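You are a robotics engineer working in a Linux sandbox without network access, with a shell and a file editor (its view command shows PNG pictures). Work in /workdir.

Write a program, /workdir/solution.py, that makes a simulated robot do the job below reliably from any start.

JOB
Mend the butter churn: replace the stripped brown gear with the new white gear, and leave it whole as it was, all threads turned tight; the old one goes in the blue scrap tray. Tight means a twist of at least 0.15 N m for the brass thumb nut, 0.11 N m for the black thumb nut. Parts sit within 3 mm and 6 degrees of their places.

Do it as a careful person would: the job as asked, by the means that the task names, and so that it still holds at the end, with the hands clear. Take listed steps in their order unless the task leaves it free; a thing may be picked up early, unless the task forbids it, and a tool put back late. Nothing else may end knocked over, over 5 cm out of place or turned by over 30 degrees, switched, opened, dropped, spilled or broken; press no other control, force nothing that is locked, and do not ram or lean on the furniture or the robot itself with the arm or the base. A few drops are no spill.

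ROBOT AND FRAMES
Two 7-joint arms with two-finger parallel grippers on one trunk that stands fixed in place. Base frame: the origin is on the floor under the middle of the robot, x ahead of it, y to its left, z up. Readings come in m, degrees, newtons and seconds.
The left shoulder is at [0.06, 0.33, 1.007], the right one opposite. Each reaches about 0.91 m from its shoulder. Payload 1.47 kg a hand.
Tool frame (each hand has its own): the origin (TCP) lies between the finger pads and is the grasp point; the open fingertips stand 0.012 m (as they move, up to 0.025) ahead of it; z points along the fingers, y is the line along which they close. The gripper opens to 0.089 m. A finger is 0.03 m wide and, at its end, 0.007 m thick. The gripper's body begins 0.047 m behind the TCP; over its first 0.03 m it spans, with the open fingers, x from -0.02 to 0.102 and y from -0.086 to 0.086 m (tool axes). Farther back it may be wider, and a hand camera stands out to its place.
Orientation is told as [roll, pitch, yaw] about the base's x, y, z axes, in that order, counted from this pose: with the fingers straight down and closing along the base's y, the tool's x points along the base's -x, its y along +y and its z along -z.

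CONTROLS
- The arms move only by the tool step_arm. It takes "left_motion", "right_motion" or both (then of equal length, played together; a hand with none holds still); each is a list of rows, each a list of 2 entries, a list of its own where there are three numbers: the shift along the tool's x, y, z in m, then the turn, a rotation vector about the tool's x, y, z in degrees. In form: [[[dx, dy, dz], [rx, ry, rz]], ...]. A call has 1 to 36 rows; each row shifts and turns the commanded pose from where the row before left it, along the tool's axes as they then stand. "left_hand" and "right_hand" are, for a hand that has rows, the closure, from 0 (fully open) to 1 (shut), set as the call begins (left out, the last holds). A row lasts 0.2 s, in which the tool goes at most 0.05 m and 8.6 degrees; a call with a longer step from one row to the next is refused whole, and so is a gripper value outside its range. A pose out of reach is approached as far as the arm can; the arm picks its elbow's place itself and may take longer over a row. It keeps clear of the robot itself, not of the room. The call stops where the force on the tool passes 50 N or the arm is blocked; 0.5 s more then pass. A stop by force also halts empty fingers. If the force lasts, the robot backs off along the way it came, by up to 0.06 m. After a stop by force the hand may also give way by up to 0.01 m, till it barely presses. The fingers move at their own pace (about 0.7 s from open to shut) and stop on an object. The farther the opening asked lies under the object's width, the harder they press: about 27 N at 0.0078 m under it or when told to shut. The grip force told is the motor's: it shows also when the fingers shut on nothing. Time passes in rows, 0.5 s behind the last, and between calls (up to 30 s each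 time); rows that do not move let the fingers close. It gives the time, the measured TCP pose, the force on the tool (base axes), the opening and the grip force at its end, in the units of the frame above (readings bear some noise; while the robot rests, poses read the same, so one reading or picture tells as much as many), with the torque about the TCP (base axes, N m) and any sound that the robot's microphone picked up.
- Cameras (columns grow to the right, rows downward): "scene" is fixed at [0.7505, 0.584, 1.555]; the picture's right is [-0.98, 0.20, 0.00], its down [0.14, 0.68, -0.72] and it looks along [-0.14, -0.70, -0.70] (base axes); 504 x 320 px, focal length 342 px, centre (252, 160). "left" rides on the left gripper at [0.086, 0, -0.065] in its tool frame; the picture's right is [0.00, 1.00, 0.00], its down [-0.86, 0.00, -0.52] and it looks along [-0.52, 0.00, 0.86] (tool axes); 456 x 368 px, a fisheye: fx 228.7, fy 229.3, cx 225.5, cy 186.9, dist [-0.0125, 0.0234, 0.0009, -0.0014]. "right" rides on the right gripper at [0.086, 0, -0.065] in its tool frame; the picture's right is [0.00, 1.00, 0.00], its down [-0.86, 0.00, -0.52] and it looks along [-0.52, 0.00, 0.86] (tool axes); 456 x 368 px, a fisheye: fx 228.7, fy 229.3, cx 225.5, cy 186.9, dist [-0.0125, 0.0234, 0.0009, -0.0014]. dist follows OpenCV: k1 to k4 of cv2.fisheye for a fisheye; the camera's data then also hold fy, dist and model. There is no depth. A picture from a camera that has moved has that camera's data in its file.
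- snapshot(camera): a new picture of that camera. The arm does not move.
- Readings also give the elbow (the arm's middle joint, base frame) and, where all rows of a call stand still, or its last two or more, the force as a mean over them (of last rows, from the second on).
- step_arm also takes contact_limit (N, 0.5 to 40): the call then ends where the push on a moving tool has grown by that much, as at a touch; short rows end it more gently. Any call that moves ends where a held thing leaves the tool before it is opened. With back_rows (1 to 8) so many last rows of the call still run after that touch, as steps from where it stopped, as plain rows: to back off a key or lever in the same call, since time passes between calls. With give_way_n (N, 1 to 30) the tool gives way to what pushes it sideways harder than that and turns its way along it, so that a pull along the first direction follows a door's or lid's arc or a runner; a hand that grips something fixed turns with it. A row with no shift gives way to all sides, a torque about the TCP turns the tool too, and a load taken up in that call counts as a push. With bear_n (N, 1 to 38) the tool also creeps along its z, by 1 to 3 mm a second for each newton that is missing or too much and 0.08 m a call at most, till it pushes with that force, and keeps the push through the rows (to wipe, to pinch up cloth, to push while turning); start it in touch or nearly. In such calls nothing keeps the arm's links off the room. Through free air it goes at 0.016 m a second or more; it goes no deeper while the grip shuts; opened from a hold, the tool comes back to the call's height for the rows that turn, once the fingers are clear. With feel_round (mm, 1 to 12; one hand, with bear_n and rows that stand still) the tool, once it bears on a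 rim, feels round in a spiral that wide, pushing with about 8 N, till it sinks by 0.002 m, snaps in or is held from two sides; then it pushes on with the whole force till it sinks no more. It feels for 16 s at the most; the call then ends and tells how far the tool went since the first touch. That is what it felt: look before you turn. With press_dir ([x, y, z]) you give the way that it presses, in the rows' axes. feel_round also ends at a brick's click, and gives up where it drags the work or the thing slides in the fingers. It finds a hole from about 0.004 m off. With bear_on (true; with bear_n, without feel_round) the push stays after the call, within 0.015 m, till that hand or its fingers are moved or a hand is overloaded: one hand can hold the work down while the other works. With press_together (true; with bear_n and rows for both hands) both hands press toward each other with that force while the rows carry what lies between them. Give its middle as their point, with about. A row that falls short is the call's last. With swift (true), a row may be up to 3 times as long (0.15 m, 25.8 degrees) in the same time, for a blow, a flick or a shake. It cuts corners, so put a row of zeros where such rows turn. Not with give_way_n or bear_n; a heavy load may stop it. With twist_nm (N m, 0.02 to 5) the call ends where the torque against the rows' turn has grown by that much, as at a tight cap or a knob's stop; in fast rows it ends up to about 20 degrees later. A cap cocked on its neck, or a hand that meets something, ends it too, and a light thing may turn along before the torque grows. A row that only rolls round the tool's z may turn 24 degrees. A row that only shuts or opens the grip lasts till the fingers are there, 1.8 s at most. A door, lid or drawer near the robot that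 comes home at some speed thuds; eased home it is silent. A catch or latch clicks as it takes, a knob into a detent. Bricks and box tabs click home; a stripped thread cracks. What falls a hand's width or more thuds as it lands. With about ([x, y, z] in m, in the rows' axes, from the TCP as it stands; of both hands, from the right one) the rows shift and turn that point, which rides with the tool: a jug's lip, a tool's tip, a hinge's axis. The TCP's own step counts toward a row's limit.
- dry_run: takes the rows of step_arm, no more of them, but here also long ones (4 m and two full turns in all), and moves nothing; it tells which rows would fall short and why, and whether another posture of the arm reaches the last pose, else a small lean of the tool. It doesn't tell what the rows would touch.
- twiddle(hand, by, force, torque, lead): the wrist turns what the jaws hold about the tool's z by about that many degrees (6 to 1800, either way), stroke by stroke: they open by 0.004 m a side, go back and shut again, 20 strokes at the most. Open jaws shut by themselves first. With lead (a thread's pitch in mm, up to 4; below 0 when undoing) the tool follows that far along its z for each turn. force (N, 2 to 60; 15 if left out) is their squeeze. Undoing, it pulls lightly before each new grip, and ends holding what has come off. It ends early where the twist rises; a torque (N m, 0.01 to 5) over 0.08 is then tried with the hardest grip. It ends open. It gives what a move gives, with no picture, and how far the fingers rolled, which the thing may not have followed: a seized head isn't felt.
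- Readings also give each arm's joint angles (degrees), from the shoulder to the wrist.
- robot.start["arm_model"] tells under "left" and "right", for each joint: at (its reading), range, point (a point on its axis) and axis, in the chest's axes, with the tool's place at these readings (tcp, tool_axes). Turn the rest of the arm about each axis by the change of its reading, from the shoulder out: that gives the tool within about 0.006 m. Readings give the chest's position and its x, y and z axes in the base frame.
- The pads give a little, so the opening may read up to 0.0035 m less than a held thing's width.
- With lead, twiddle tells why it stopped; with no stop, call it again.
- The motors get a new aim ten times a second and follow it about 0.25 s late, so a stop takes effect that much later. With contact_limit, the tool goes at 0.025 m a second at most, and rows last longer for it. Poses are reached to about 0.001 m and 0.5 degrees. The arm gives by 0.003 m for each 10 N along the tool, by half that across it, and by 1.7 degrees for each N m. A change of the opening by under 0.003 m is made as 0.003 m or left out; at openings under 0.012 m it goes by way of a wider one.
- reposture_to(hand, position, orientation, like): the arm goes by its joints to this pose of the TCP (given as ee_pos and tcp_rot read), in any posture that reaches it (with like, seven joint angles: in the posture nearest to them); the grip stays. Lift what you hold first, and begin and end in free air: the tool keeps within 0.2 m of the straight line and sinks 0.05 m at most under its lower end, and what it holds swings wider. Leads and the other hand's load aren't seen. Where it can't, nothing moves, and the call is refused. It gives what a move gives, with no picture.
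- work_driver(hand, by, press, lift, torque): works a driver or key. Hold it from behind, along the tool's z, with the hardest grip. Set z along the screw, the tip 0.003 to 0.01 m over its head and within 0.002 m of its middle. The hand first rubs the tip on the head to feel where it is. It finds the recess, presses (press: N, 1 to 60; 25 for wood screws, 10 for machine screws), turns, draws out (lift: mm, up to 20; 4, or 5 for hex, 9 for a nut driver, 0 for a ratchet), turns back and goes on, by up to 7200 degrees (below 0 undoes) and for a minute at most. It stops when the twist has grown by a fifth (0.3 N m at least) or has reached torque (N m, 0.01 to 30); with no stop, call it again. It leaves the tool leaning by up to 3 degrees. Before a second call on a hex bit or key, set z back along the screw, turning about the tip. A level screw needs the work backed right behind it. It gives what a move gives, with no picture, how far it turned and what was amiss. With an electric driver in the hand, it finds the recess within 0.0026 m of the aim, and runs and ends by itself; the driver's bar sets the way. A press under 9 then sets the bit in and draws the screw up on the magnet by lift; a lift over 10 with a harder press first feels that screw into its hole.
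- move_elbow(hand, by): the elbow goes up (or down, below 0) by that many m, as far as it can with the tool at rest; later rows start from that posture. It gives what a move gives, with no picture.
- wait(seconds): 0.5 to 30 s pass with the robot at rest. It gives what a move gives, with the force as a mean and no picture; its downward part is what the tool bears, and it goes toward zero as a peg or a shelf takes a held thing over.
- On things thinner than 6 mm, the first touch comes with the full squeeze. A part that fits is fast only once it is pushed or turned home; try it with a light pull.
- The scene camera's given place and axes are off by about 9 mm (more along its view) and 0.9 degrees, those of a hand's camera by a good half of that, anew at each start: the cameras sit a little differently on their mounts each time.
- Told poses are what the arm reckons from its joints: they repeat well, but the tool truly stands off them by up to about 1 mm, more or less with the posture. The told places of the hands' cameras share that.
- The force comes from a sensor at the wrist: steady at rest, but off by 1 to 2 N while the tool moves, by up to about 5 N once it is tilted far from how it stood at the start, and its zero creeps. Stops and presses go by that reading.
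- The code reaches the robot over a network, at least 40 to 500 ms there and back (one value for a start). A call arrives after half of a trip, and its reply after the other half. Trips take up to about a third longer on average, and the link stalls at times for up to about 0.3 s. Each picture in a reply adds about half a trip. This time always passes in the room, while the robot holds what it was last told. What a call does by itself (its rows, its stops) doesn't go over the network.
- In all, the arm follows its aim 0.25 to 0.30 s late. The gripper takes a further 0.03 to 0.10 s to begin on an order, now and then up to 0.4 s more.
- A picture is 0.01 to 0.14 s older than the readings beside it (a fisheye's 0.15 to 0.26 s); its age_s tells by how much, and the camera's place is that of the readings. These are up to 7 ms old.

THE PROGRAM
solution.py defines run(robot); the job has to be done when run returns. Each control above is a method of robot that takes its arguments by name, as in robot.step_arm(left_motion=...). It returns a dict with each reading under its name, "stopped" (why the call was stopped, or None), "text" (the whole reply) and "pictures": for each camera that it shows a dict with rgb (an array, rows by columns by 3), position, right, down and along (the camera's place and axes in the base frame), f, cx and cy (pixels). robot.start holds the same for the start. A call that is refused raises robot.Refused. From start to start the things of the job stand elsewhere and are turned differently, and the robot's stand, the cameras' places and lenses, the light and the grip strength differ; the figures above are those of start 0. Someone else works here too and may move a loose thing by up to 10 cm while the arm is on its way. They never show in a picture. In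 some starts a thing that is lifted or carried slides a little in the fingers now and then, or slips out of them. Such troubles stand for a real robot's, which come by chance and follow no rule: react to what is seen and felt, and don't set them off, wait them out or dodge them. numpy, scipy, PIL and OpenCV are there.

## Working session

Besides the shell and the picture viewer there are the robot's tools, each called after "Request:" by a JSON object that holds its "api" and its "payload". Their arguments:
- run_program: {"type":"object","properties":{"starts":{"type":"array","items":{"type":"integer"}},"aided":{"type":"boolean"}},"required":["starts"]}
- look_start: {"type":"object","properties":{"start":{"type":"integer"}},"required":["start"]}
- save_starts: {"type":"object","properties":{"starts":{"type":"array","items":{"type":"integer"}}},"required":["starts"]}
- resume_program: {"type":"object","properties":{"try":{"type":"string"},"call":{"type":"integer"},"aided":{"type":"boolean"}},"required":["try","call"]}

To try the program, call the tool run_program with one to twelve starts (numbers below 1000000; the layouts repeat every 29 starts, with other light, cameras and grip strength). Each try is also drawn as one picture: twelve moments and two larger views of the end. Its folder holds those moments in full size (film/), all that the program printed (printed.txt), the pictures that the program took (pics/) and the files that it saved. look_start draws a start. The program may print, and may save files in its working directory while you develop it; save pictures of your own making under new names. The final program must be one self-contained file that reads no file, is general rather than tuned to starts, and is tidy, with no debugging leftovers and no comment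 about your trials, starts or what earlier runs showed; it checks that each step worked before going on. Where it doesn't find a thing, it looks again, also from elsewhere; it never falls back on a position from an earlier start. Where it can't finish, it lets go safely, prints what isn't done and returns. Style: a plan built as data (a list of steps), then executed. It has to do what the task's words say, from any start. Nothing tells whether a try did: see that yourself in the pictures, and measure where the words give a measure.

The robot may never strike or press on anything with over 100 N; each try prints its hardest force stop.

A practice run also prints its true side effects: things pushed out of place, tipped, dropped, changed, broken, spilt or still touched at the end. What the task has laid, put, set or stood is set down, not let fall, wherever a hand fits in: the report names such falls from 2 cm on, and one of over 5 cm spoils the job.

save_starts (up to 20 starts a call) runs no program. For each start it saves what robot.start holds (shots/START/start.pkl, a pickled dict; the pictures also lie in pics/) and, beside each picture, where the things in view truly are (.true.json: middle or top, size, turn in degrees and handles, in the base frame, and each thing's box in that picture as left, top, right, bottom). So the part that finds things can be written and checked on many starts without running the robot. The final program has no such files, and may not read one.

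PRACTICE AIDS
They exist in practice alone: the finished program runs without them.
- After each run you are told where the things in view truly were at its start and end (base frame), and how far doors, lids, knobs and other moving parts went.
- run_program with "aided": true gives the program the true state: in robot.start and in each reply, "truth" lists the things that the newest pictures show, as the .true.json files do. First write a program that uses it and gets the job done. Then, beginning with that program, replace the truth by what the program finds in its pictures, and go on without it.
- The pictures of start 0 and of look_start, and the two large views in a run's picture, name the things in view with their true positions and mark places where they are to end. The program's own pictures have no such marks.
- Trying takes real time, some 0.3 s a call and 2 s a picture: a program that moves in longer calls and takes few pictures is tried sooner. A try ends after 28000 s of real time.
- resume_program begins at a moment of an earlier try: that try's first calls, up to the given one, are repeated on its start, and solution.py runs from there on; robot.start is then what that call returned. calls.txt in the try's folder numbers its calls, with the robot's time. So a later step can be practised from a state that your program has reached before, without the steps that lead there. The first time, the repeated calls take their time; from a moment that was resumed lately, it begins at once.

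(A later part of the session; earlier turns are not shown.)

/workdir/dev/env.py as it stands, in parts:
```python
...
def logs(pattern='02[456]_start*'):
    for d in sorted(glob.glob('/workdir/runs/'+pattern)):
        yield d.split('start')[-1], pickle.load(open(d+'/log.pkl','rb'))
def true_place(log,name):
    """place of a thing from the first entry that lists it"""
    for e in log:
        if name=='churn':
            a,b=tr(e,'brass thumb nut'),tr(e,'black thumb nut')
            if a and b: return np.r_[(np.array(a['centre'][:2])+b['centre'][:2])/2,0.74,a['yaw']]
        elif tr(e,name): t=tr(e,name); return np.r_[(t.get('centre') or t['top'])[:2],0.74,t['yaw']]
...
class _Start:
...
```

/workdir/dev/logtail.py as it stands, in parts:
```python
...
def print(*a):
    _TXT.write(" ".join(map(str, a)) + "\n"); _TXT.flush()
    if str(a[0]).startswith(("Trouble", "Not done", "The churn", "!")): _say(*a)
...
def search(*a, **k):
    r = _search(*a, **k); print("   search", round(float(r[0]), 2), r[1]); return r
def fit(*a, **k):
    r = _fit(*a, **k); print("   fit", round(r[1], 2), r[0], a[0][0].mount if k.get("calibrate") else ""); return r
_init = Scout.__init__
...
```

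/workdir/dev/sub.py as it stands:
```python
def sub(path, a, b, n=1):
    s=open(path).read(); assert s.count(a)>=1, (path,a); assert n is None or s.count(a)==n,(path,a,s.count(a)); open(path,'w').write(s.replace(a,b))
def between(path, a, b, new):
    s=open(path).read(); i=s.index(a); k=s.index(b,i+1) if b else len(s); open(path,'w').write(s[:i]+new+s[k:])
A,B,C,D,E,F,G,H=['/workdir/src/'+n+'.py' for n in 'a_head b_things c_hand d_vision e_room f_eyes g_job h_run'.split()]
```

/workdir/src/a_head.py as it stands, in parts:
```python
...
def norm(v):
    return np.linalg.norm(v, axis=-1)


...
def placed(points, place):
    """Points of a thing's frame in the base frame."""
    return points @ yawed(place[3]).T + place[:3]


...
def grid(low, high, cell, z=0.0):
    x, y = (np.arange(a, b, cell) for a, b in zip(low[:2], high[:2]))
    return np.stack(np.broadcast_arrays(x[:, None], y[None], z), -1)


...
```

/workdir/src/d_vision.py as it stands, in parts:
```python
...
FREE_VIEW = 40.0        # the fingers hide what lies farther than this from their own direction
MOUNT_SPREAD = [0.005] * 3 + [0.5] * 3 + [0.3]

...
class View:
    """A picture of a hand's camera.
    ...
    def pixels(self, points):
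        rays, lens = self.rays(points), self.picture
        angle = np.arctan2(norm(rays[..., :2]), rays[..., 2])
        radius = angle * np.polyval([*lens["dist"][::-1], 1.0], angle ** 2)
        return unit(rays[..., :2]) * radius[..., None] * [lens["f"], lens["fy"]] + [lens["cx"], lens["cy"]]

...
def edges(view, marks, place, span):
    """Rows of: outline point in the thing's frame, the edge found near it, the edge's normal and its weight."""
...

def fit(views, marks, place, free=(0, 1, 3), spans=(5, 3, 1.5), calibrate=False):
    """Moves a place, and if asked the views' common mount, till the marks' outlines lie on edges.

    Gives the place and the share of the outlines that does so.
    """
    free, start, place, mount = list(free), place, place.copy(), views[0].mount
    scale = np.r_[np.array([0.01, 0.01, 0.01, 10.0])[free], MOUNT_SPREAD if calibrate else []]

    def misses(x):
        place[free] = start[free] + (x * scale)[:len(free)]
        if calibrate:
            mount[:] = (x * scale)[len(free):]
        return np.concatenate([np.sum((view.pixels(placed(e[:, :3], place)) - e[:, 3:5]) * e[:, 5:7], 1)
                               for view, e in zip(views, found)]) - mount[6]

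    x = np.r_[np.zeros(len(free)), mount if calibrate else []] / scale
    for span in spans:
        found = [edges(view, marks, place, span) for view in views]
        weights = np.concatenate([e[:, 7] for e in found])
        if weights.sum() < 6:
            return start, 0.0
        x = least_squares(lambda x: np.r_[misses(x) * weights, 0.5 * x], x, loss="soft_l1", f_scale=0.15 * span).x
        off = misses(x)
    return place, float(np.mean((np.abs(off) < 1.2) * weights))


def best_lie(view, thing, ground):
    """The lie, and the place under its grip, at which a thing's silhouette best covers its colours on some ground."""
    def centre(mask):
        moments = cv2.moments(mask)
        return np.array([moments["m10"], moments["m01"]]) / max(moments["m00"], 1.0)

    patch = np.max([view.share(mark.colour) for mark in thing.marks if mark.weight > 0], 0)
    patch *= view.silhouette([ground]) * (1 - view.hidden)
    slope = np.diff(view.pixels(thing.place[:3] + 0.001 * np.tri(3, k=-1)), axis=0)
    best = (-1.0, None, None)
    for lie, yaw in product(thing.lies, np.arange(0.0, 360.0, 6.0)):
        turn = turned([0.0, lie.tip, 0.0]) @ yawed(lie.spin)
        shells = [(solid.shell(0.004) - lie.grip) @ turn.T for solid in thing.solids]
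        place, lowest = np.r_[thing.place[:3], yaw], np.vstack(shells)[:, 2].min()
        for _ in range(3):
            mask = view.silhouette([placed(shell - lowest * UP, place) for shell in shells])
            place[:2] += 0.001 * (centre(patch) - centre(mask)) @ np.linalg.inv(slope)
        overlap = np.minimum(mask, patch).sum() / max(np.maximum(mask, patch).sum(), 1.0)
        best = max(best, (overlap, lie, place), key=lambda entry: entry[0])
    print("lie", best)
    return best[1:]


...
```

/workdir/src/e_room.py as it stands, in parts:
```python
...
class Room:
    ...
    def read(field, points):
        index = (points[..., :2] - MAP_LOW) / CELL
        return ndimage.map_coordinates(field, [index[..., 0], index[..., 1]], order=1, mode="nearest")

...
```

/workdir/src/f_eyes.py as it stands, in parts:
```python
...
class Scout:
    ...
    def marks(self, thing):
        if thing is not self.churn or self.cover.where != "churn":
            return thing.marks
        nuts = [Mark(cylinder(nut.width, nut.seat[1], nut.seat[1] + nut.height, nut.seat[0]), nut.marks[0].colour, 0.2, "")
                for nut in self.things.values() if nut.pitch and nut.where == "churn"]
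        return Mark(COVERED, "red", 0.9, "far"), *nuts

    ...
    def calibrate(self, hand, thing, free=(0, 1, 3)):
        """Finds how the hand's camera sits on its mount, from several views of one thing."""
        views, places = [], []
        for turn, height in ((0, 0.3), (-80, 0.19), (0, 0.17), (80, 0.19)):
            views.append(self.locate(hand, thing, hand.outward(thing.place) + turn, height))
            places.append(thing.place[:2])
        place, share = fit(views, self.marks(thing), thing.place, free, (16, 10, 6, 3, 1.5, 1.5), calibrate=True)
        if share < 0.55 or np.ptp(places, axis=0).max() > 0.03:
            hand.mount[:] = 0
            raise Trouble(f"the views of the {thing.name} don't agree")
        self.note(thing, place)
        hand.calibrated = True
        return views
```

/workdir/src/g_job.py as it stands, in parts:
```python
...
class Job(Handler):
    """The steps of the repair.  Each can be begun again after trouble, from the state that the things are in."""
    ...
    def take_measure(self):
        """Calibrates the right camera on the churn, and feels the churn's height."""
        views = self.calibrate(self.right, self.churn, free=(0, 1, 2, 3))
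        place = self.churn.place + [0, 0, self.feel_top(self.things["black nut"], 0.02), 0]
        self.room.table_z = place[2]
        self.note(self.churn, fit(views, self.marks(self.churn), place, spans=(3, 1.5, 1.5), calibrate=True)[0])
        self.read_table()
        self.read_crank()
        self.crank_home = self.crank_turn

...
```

View /tmp/m.png

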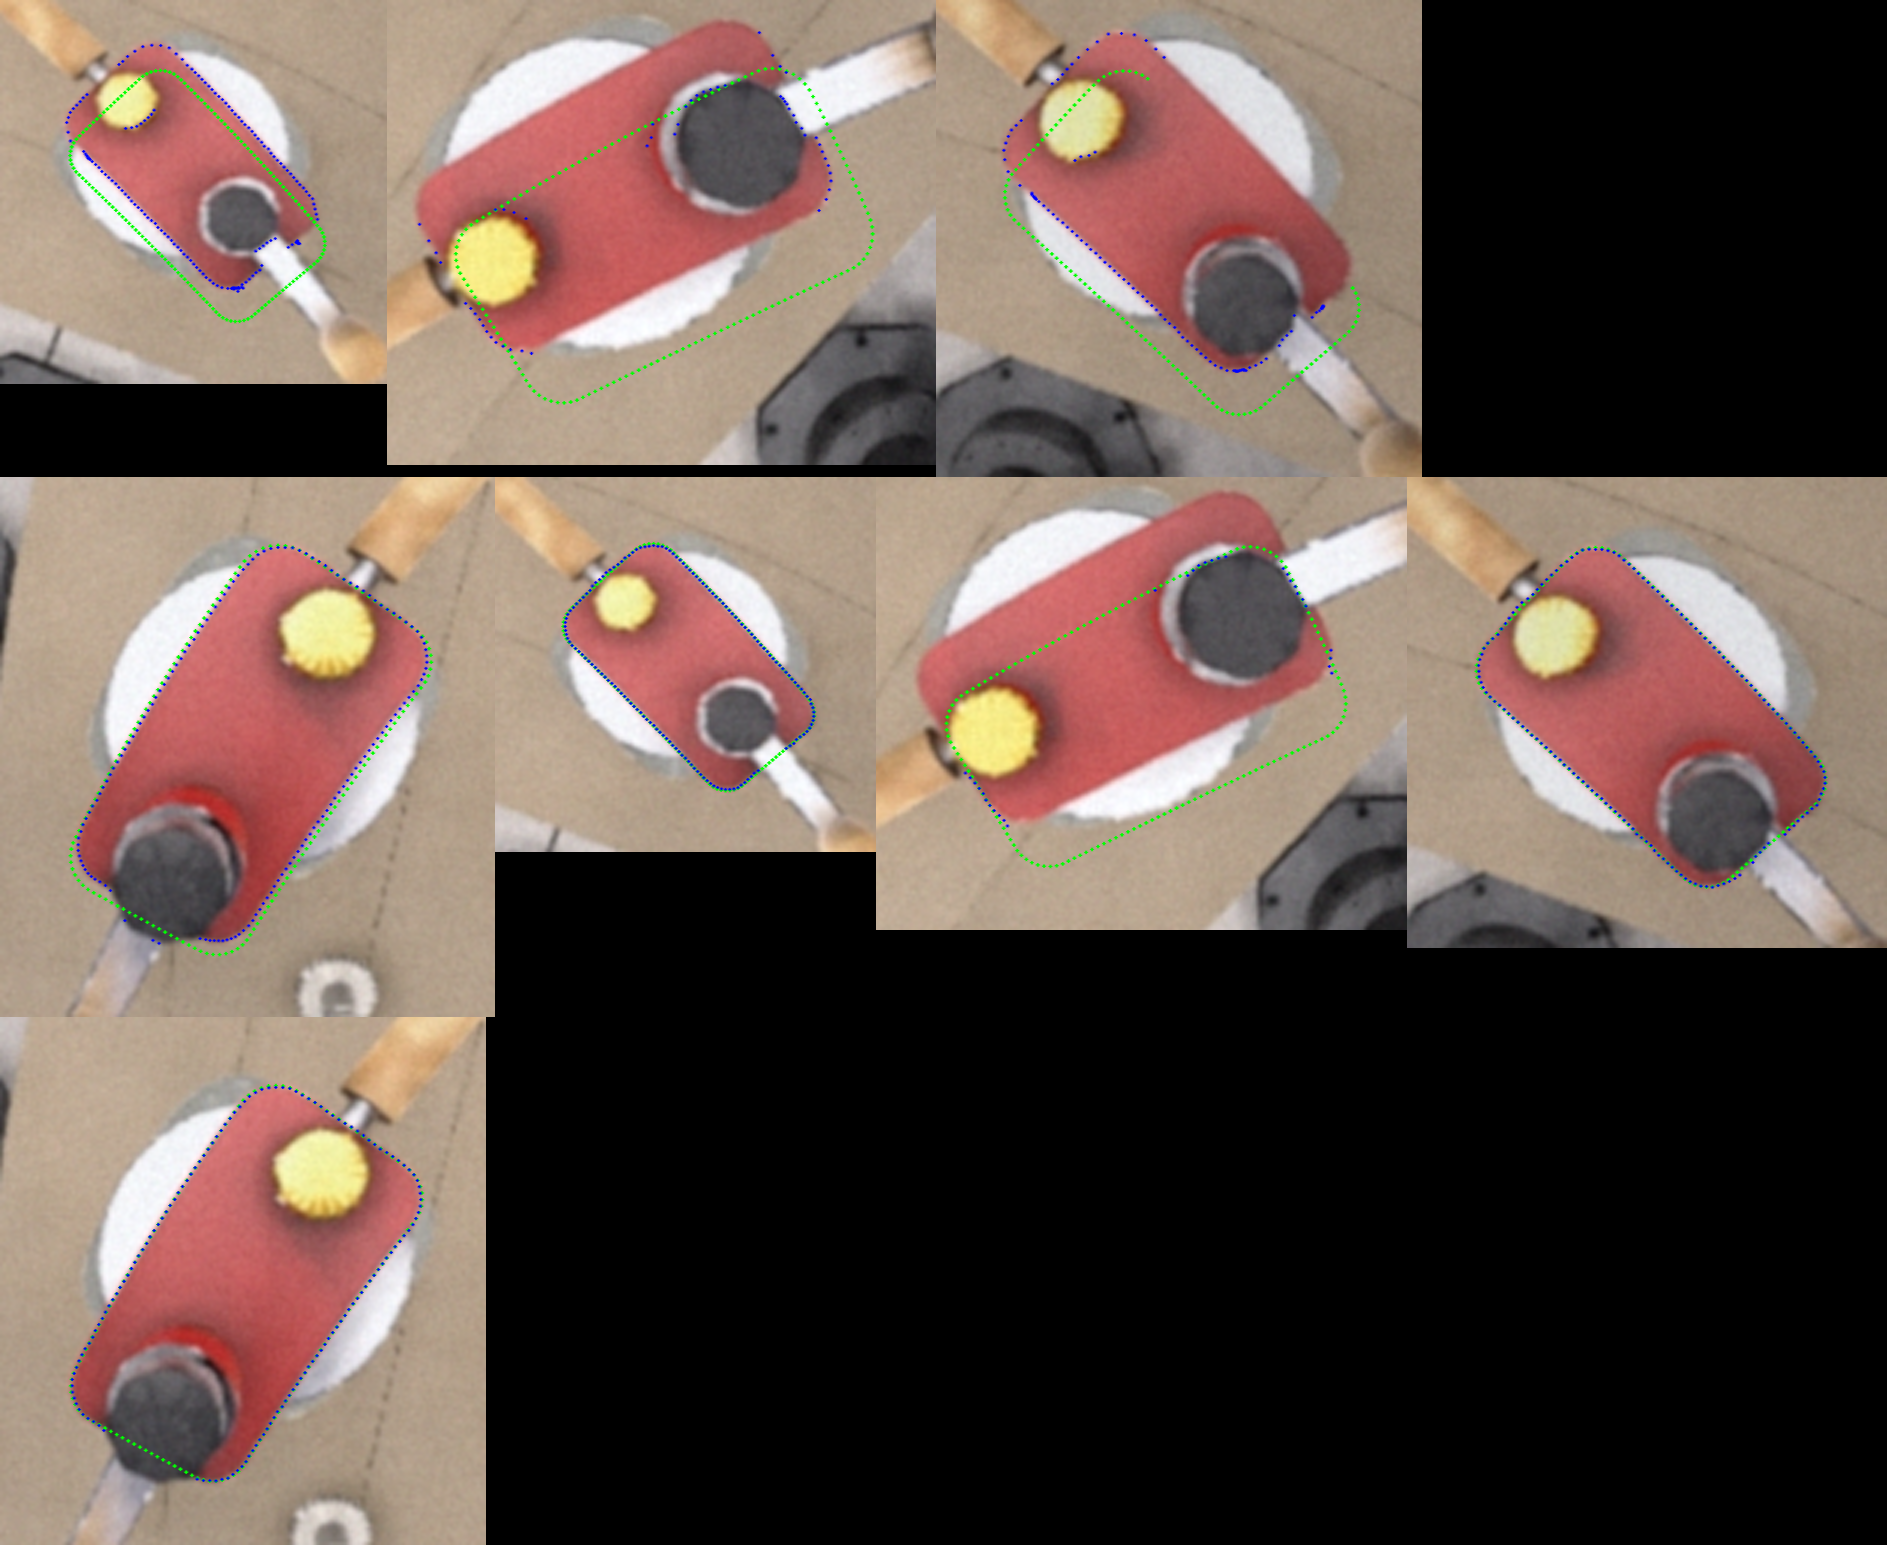

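```bash
cd /workdir && python3 - <<'EOF'
exec(open('dev/sub.py').read())
between(D,'def fit(views','def best_lie(','''def fit(views, marks, place, free=(0, 1, 3), spans=(5, 3, 1.5), seen=()):
    """Moves a place till the marks' outlines lie on edges; gives it, and the share of the outlines that does so.

    Given the places at which the views have each seen the thing, it begins there and corrects their mount too.
    """
    free, start, place, mount = list(free), place, place.copy(), views[0].mount
    scale = np.r_[np.array([0.01, 0.01, 0.01, 10.0])[free], MOUNT_SPREAD if seen else []]

    def misses(x):
        place[free] = start[free] + (x * scale)[:len(free)]
        if seen:
            mount[:] = (x * scale)[len(free):]
        return np.concatenate([np.sum((view.pixels(placed(e[:, :3], place)) - e[:, 3:5]) * e[:, 5:7], 1)
                               for view, e in zip(views, found)]) - mount[6]

    x = np.r_[np.zeros(len(free)), mount if seen else []] / scale
    for span, places in zip(spans, [seen] + [()] * len(spans)):
        found = [edges(view, marks, at, span) for view, at in zip(views, places or [place] * len(views))]
        weights = np.concatenate([e[:, 7] for e in found])
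        if weights.sum() < 6:
            return start, 0.0
        x = least_squares(lambda x: np.r_[misses(x) * weights, PRIOR * x], x, loss="soft_l1", f_scale=0.15 * span).x
        off = misses(x)
    return place, float(np.mean((np.abs(off) < 1.2) * weights))


''')
sub(D,'MOUNT_SPREAD = [','PRIOR = 0.5\nMOUNT_SPREAD = [')
sub(F,'places.append(thing.place[:2])','places.append(thing.place)')
sub(F,'free, (16, 10, 6, 3, 1.5, 1.5), calibrate=True)','free, (5, 3, 1.5, 1.5), places)')
sub(F,'np.ptp(places, axis=0).max()','np.ptp(places, axis=0)[:2].max()')
sub(G,'fit(views, self.marks(self.churn), place, spans=(3, 1.5, 1.5), calibrate=True)[0]','fit(views, self.marks(self.churn), place, seen=[self.churn.place] * len(views))[0]')
sub('dev/logtail.py','k.get("calibrate")','(k.get("seen") or len(a) > 5)')
EOF
cat > /tmp/cal.py <<'EOF'
exec(open('/workdir/dev/env.py').read())
from multiprocessing import Pool
def one(a):
    global PRIOR
    s,d=a; L=d['log']; E=[e for e in L if 'take_measure' in e['who'] and 'calibrate' in e['who']]
    if len(E)!=4 or true_place(L,'churn') is None: return None
    job=Job(_Start(d['start'])); marks=job.marks(job.churn); z0=E[0]['table_z']; true=true_place(L,'churn'); out=[s,1000*(z0-0.74)]
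    mount=np.zeros(7); views=[View(e['pic'],mount,e['free']) for e in E]; seen=[]
    for v,e in zip(views,E):
        c=e['things']['churn'][1]; _,p=search([v],marks,grid(c-0.1,c+0.1,0.002,z0),c[3]+np.arange(-15,16,7.5)); seen.append(fit([v],marks,p)[0])
    for pr in (0.5,1.5,4.0):
        PRIOR=pr; mount[:]=0; p,sh=fit(views,marks,seen[-1],(0,1,2,3),(5,3,1.5,1.5),seen)
        q,sh2=fit(views,marks,np.r_[p[:2],0.74,p[3]],seen=[p]*4)
        out+=[1000*(p[2]-0.74),sh,1000*norm(q[:2]-true[:2]),1000*np.abs(mount[:3]).max()]
    PRIOR=0.5
    return out+[1000*np.ptp(seen,axis=0)[:2].max()]
with Pool(2) as P: R=[r for r in P.map(one,list(logs('0[3-5]*_start*'))+list(logs())) if r]
A=np.array([r[1:] for r in R]); np.set_printoptions(precision=2)
print(len(A)); print('mean',A.mean(0)); print('std ',A.std(0)); print('min ',A.min(0)); print('max ',A.max(0)); print([np.array(r[1:]) for r in R if r[0]=='167'])
print(np.corrcoef(A[:,[0,1,5,9]].T))
EOF
OMP_NUM_THREADS=1 python3 /tmp/cal.py
```

```text
Traceback (most recent call last):
  File "/tmp/cal.py", line 17, in <module>
    with Pool(2) as P: R=[r for r in P.map(one,list(logs('0[3-5]*_start*'))+list(logs())) if r]
                                               ~~~~^^^^^^^^^^^^^^^^^^^^^^^^
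  File "<string>", line 30, in logs
FileNotFoundError: [Errno 2] No such file or directory: '/workdir/runs/030_start62/log.pkl'
```

```bash
cd /workdir && wc -l src/*.py && cat /tmp/cal.py && cat dev/env.py
```

```text
  126 src/a_head.py
  136 src/b_things.py
  241 src/c_hand.py
  192 src/d_vision.py
  169 src/e_room.py
  177 src/f_eyes.py
  586 src/g_job.py
   43 src/h_run.py
 1670 total
exec(open('/workdir/dev/env.py').read())
from multiprocessing import Pool
def one(a):
    global PRIOR
    s,d=a; L=d['log']; E=[e for e in L if 'take_measure' in e['who'] and 'calibrate' in e['who']]
    if len(E)!=4 or true_place(L,'churn') is None: return None
    job=Job(_Start(d['start'])); marks=job.marks(job.churn); z0=E[0]['table_z']; true=true_place(L,'churn'); out=[s,1000*(z0-0.74)]
    mount=np.zeros(7); views=[View(e['pic'],mount,e['free']) for e in E]; seen=[]
    for v,e in zip(views,E):
        c=e['things']['churn'][1]; _,p=search([v],marks,grid(c-0.1,c+0.1,0.002,z0),c[3]+np.arange(-15,16,7.5)); seen.append(fit([v],marks,p)[0])
    for pr in (0.5,1.5,4.0):
        PRIOR=pr; mount[:]=0; p,sh=fit(views,marks,seen[-1],(0,1,2,3),(5,3,1.5,1.5),seen)
        q,sh2=fit(views,marks,np.r_[p[:2],0.74,p[3]],seen=[p]*4)
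        out+=[1000*(p[2]-0.74),sh,1000*norm(q[:2]-true[:2]),1000*np.abs(mount[:3]).max()]
    PRIOR=0.5
    return out+[1000*np.ptp(seen,axis=0)[:2].max()]
with Pool(2) as P: R=[r for r in P.map(one,list(logs('0[3-5]*_start*'))+list(logs())) if r]
A=np.array([r[1:] for r in R]); np.set_printoptions(precision=2)
print(len(A)); print('mean',A.mean(0)); print('std ',A.std(0)); print('min ',A.min(0)); print('max ',A.max(0)); print([np.array(r[1:]) for r in R if r[0]=='167'])
print(np.corrcoef(A[:,[0,1,5,9]].T))
import pickle,sys,time,glob,os
exec(''.join(open(f).read() for f in sorted(glob.glob('/workdir/src/*.py'))))
np.set_printoptions(precision=4,suppress=True,linewidth=200)
def tr(entry,name):
    l=[t for t in entry['truth'] if t['name']==name]
    return l[0] if l else None
def draw(view,marks,place,span=1.5,scale=4,pad=12):
    e=edges(view,marks,place,span)
    px=view.pixels(e[:,:3]@yawed(place[3]).T+place[:3])
    if len(px)==0: return np.zeros((50,50,3),'u1')
    lo=np.maximum(px.min(0).astype(int)-pad,0); hi=px.max(0).astype(int)+pad
    im=cv2.resize(np.ascontiguousarray(view.picture['rgb'][lo[1]:hi[1],lo[0]:hi[0],::-1]),None,fx=scale,fy=scale,interpolation=cv2.INTER_CUBIC)
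    for p,q,w in zip(px,e[:,3:5],e[:,7]):
        cv2.circle(im,tuple(((p-lo+0.5)*scale*16).astype(int)),20,(0,255,0),-1,cv2.LINE_AA,4)
        if w>0.3: cv2.circle(im,tuple(((q-lo+0.5)*scale*16).astype(int)),14,(255,0,0),-1,cv2.LINE_AA,4)
    return im
def sheet(ims,path='/tmp/m.png',width=2000):
    rows=[[]]
    for im in ims:
        if sum(i.shape[1] for i in rows[-1])+im.shape[1]>width and rows[-1]: rows.append([])
        rows[-1].append(im)
    H=sum(max(i.shape[0] for i in r) for r in rows); W=np.zeros((H,max(sum(i.shape[1] for i in r) for r in rows),3),'u1'); y=0
    for r in rows:
        x=0
        for i in r: W[y:y+i.shape[0],x:x+i.shape[1]]=i; x+=i.shape[1]
        y+=max(i.shape[0] for i in r)
    cv2.imwrite(path,W)
def logs(pattern='02[456]_start*'):
    for d in sorted(glob.glob('/workdir/runs/'+pattern)):
        yield d.split('start')[-1], pickle.load(open(d+'/log.pkl','rb'))
def true_place(log,name):
    """place of a thing from the first entry that lists it"""
    for e in log:
        if name=='churn':
            a,b=tr(e,'brass thumb nut'),tr(e,'black thumb nut')
            if a and b: return np.r_[(np.array(a['centre'][:2])+b['centre'][:2])/2,0.74,a['yaw']]
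        elif tr(e,name): t=tr(e,name); return np.r_[(t.get('centre') or t['top'])[:2],0.74,t['yaw']]
def top_view(job,label='',k=2.6,extra=()):
    r=job.room; im=np.full(r.open.shape+(3,),255,'u1'); im[r.inland>0]=(170,205,225); im[r.open<0]=(150,150,150)
    im=cv2.resize(im,None,fx=k,fy=k,interpolation=cv2.INTER_NEAREST)
    P=lambda p: (((p[...,:2]-MAP_LOW)/CELL+0.5)*k)[...,::-1].astype(np.int32)
    col={'churn':(0,0,200),'tray':(200,80,0),'white gear':(255,255,255),'brown gear':(0,80,140),'cover':(0,0,255),'crank':(90,90,90),'brass nut':(0,190,230),'black nut':(0,0,0)}
    for t in job.things.values():
        if t.where!='churn':
            for so in t.solids:
                q=P(placed(so.outline(0.004)[0],t.place)); cv2.fillPoly(im,[q],col[t.name]); cv2.polylines(im,[q],True,(0,0,0))
    for h in (job.left,job.right):
        cv2.circle(im,tuple(map(int,P(h.shoulder))),int(0.72/CELL*k),(0,160,0)); cv2.circle(im,tuple(map(int,P(h.aim))),4,(255,0,255),-1)
    for p in extra: cv2.circle(im,tuple(map(int,P(p))),2,(0,120,0),-1)
    im=np.ascontiguousarray(im[int(30*k):int(185*k),int(55*k):int(305*k)][::-1,::-1]); cv2.putText(im,label,(5,20),0,0.6,(0,0,0),2); return im
class _Start:
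    def __init__(self,start): self.start=start
def job_at(run,step,cls=None,robot=None):
    n,S=pickle.load(open(f'/workdir/runs/{run}/ckpt.pkl','rb'))[step]; d=pickle.load(open(f'/workdir/runs/{run}/log.pkl','rb'))
    job=(cls or Job)((robot or _Start)(d['start'])); vars(job).update(S['job']); vars(job.room).update(S['room'])
    for n,s in S['things'].items():
        for k in ('where','place'): setattr(job.things[n],k,s[k])
    for side in ('left','right'):
        h=getattr(job,side); vars(h).update(S[side]); h.held=h.held and job.things[h.held]
    return job,d['log']
```

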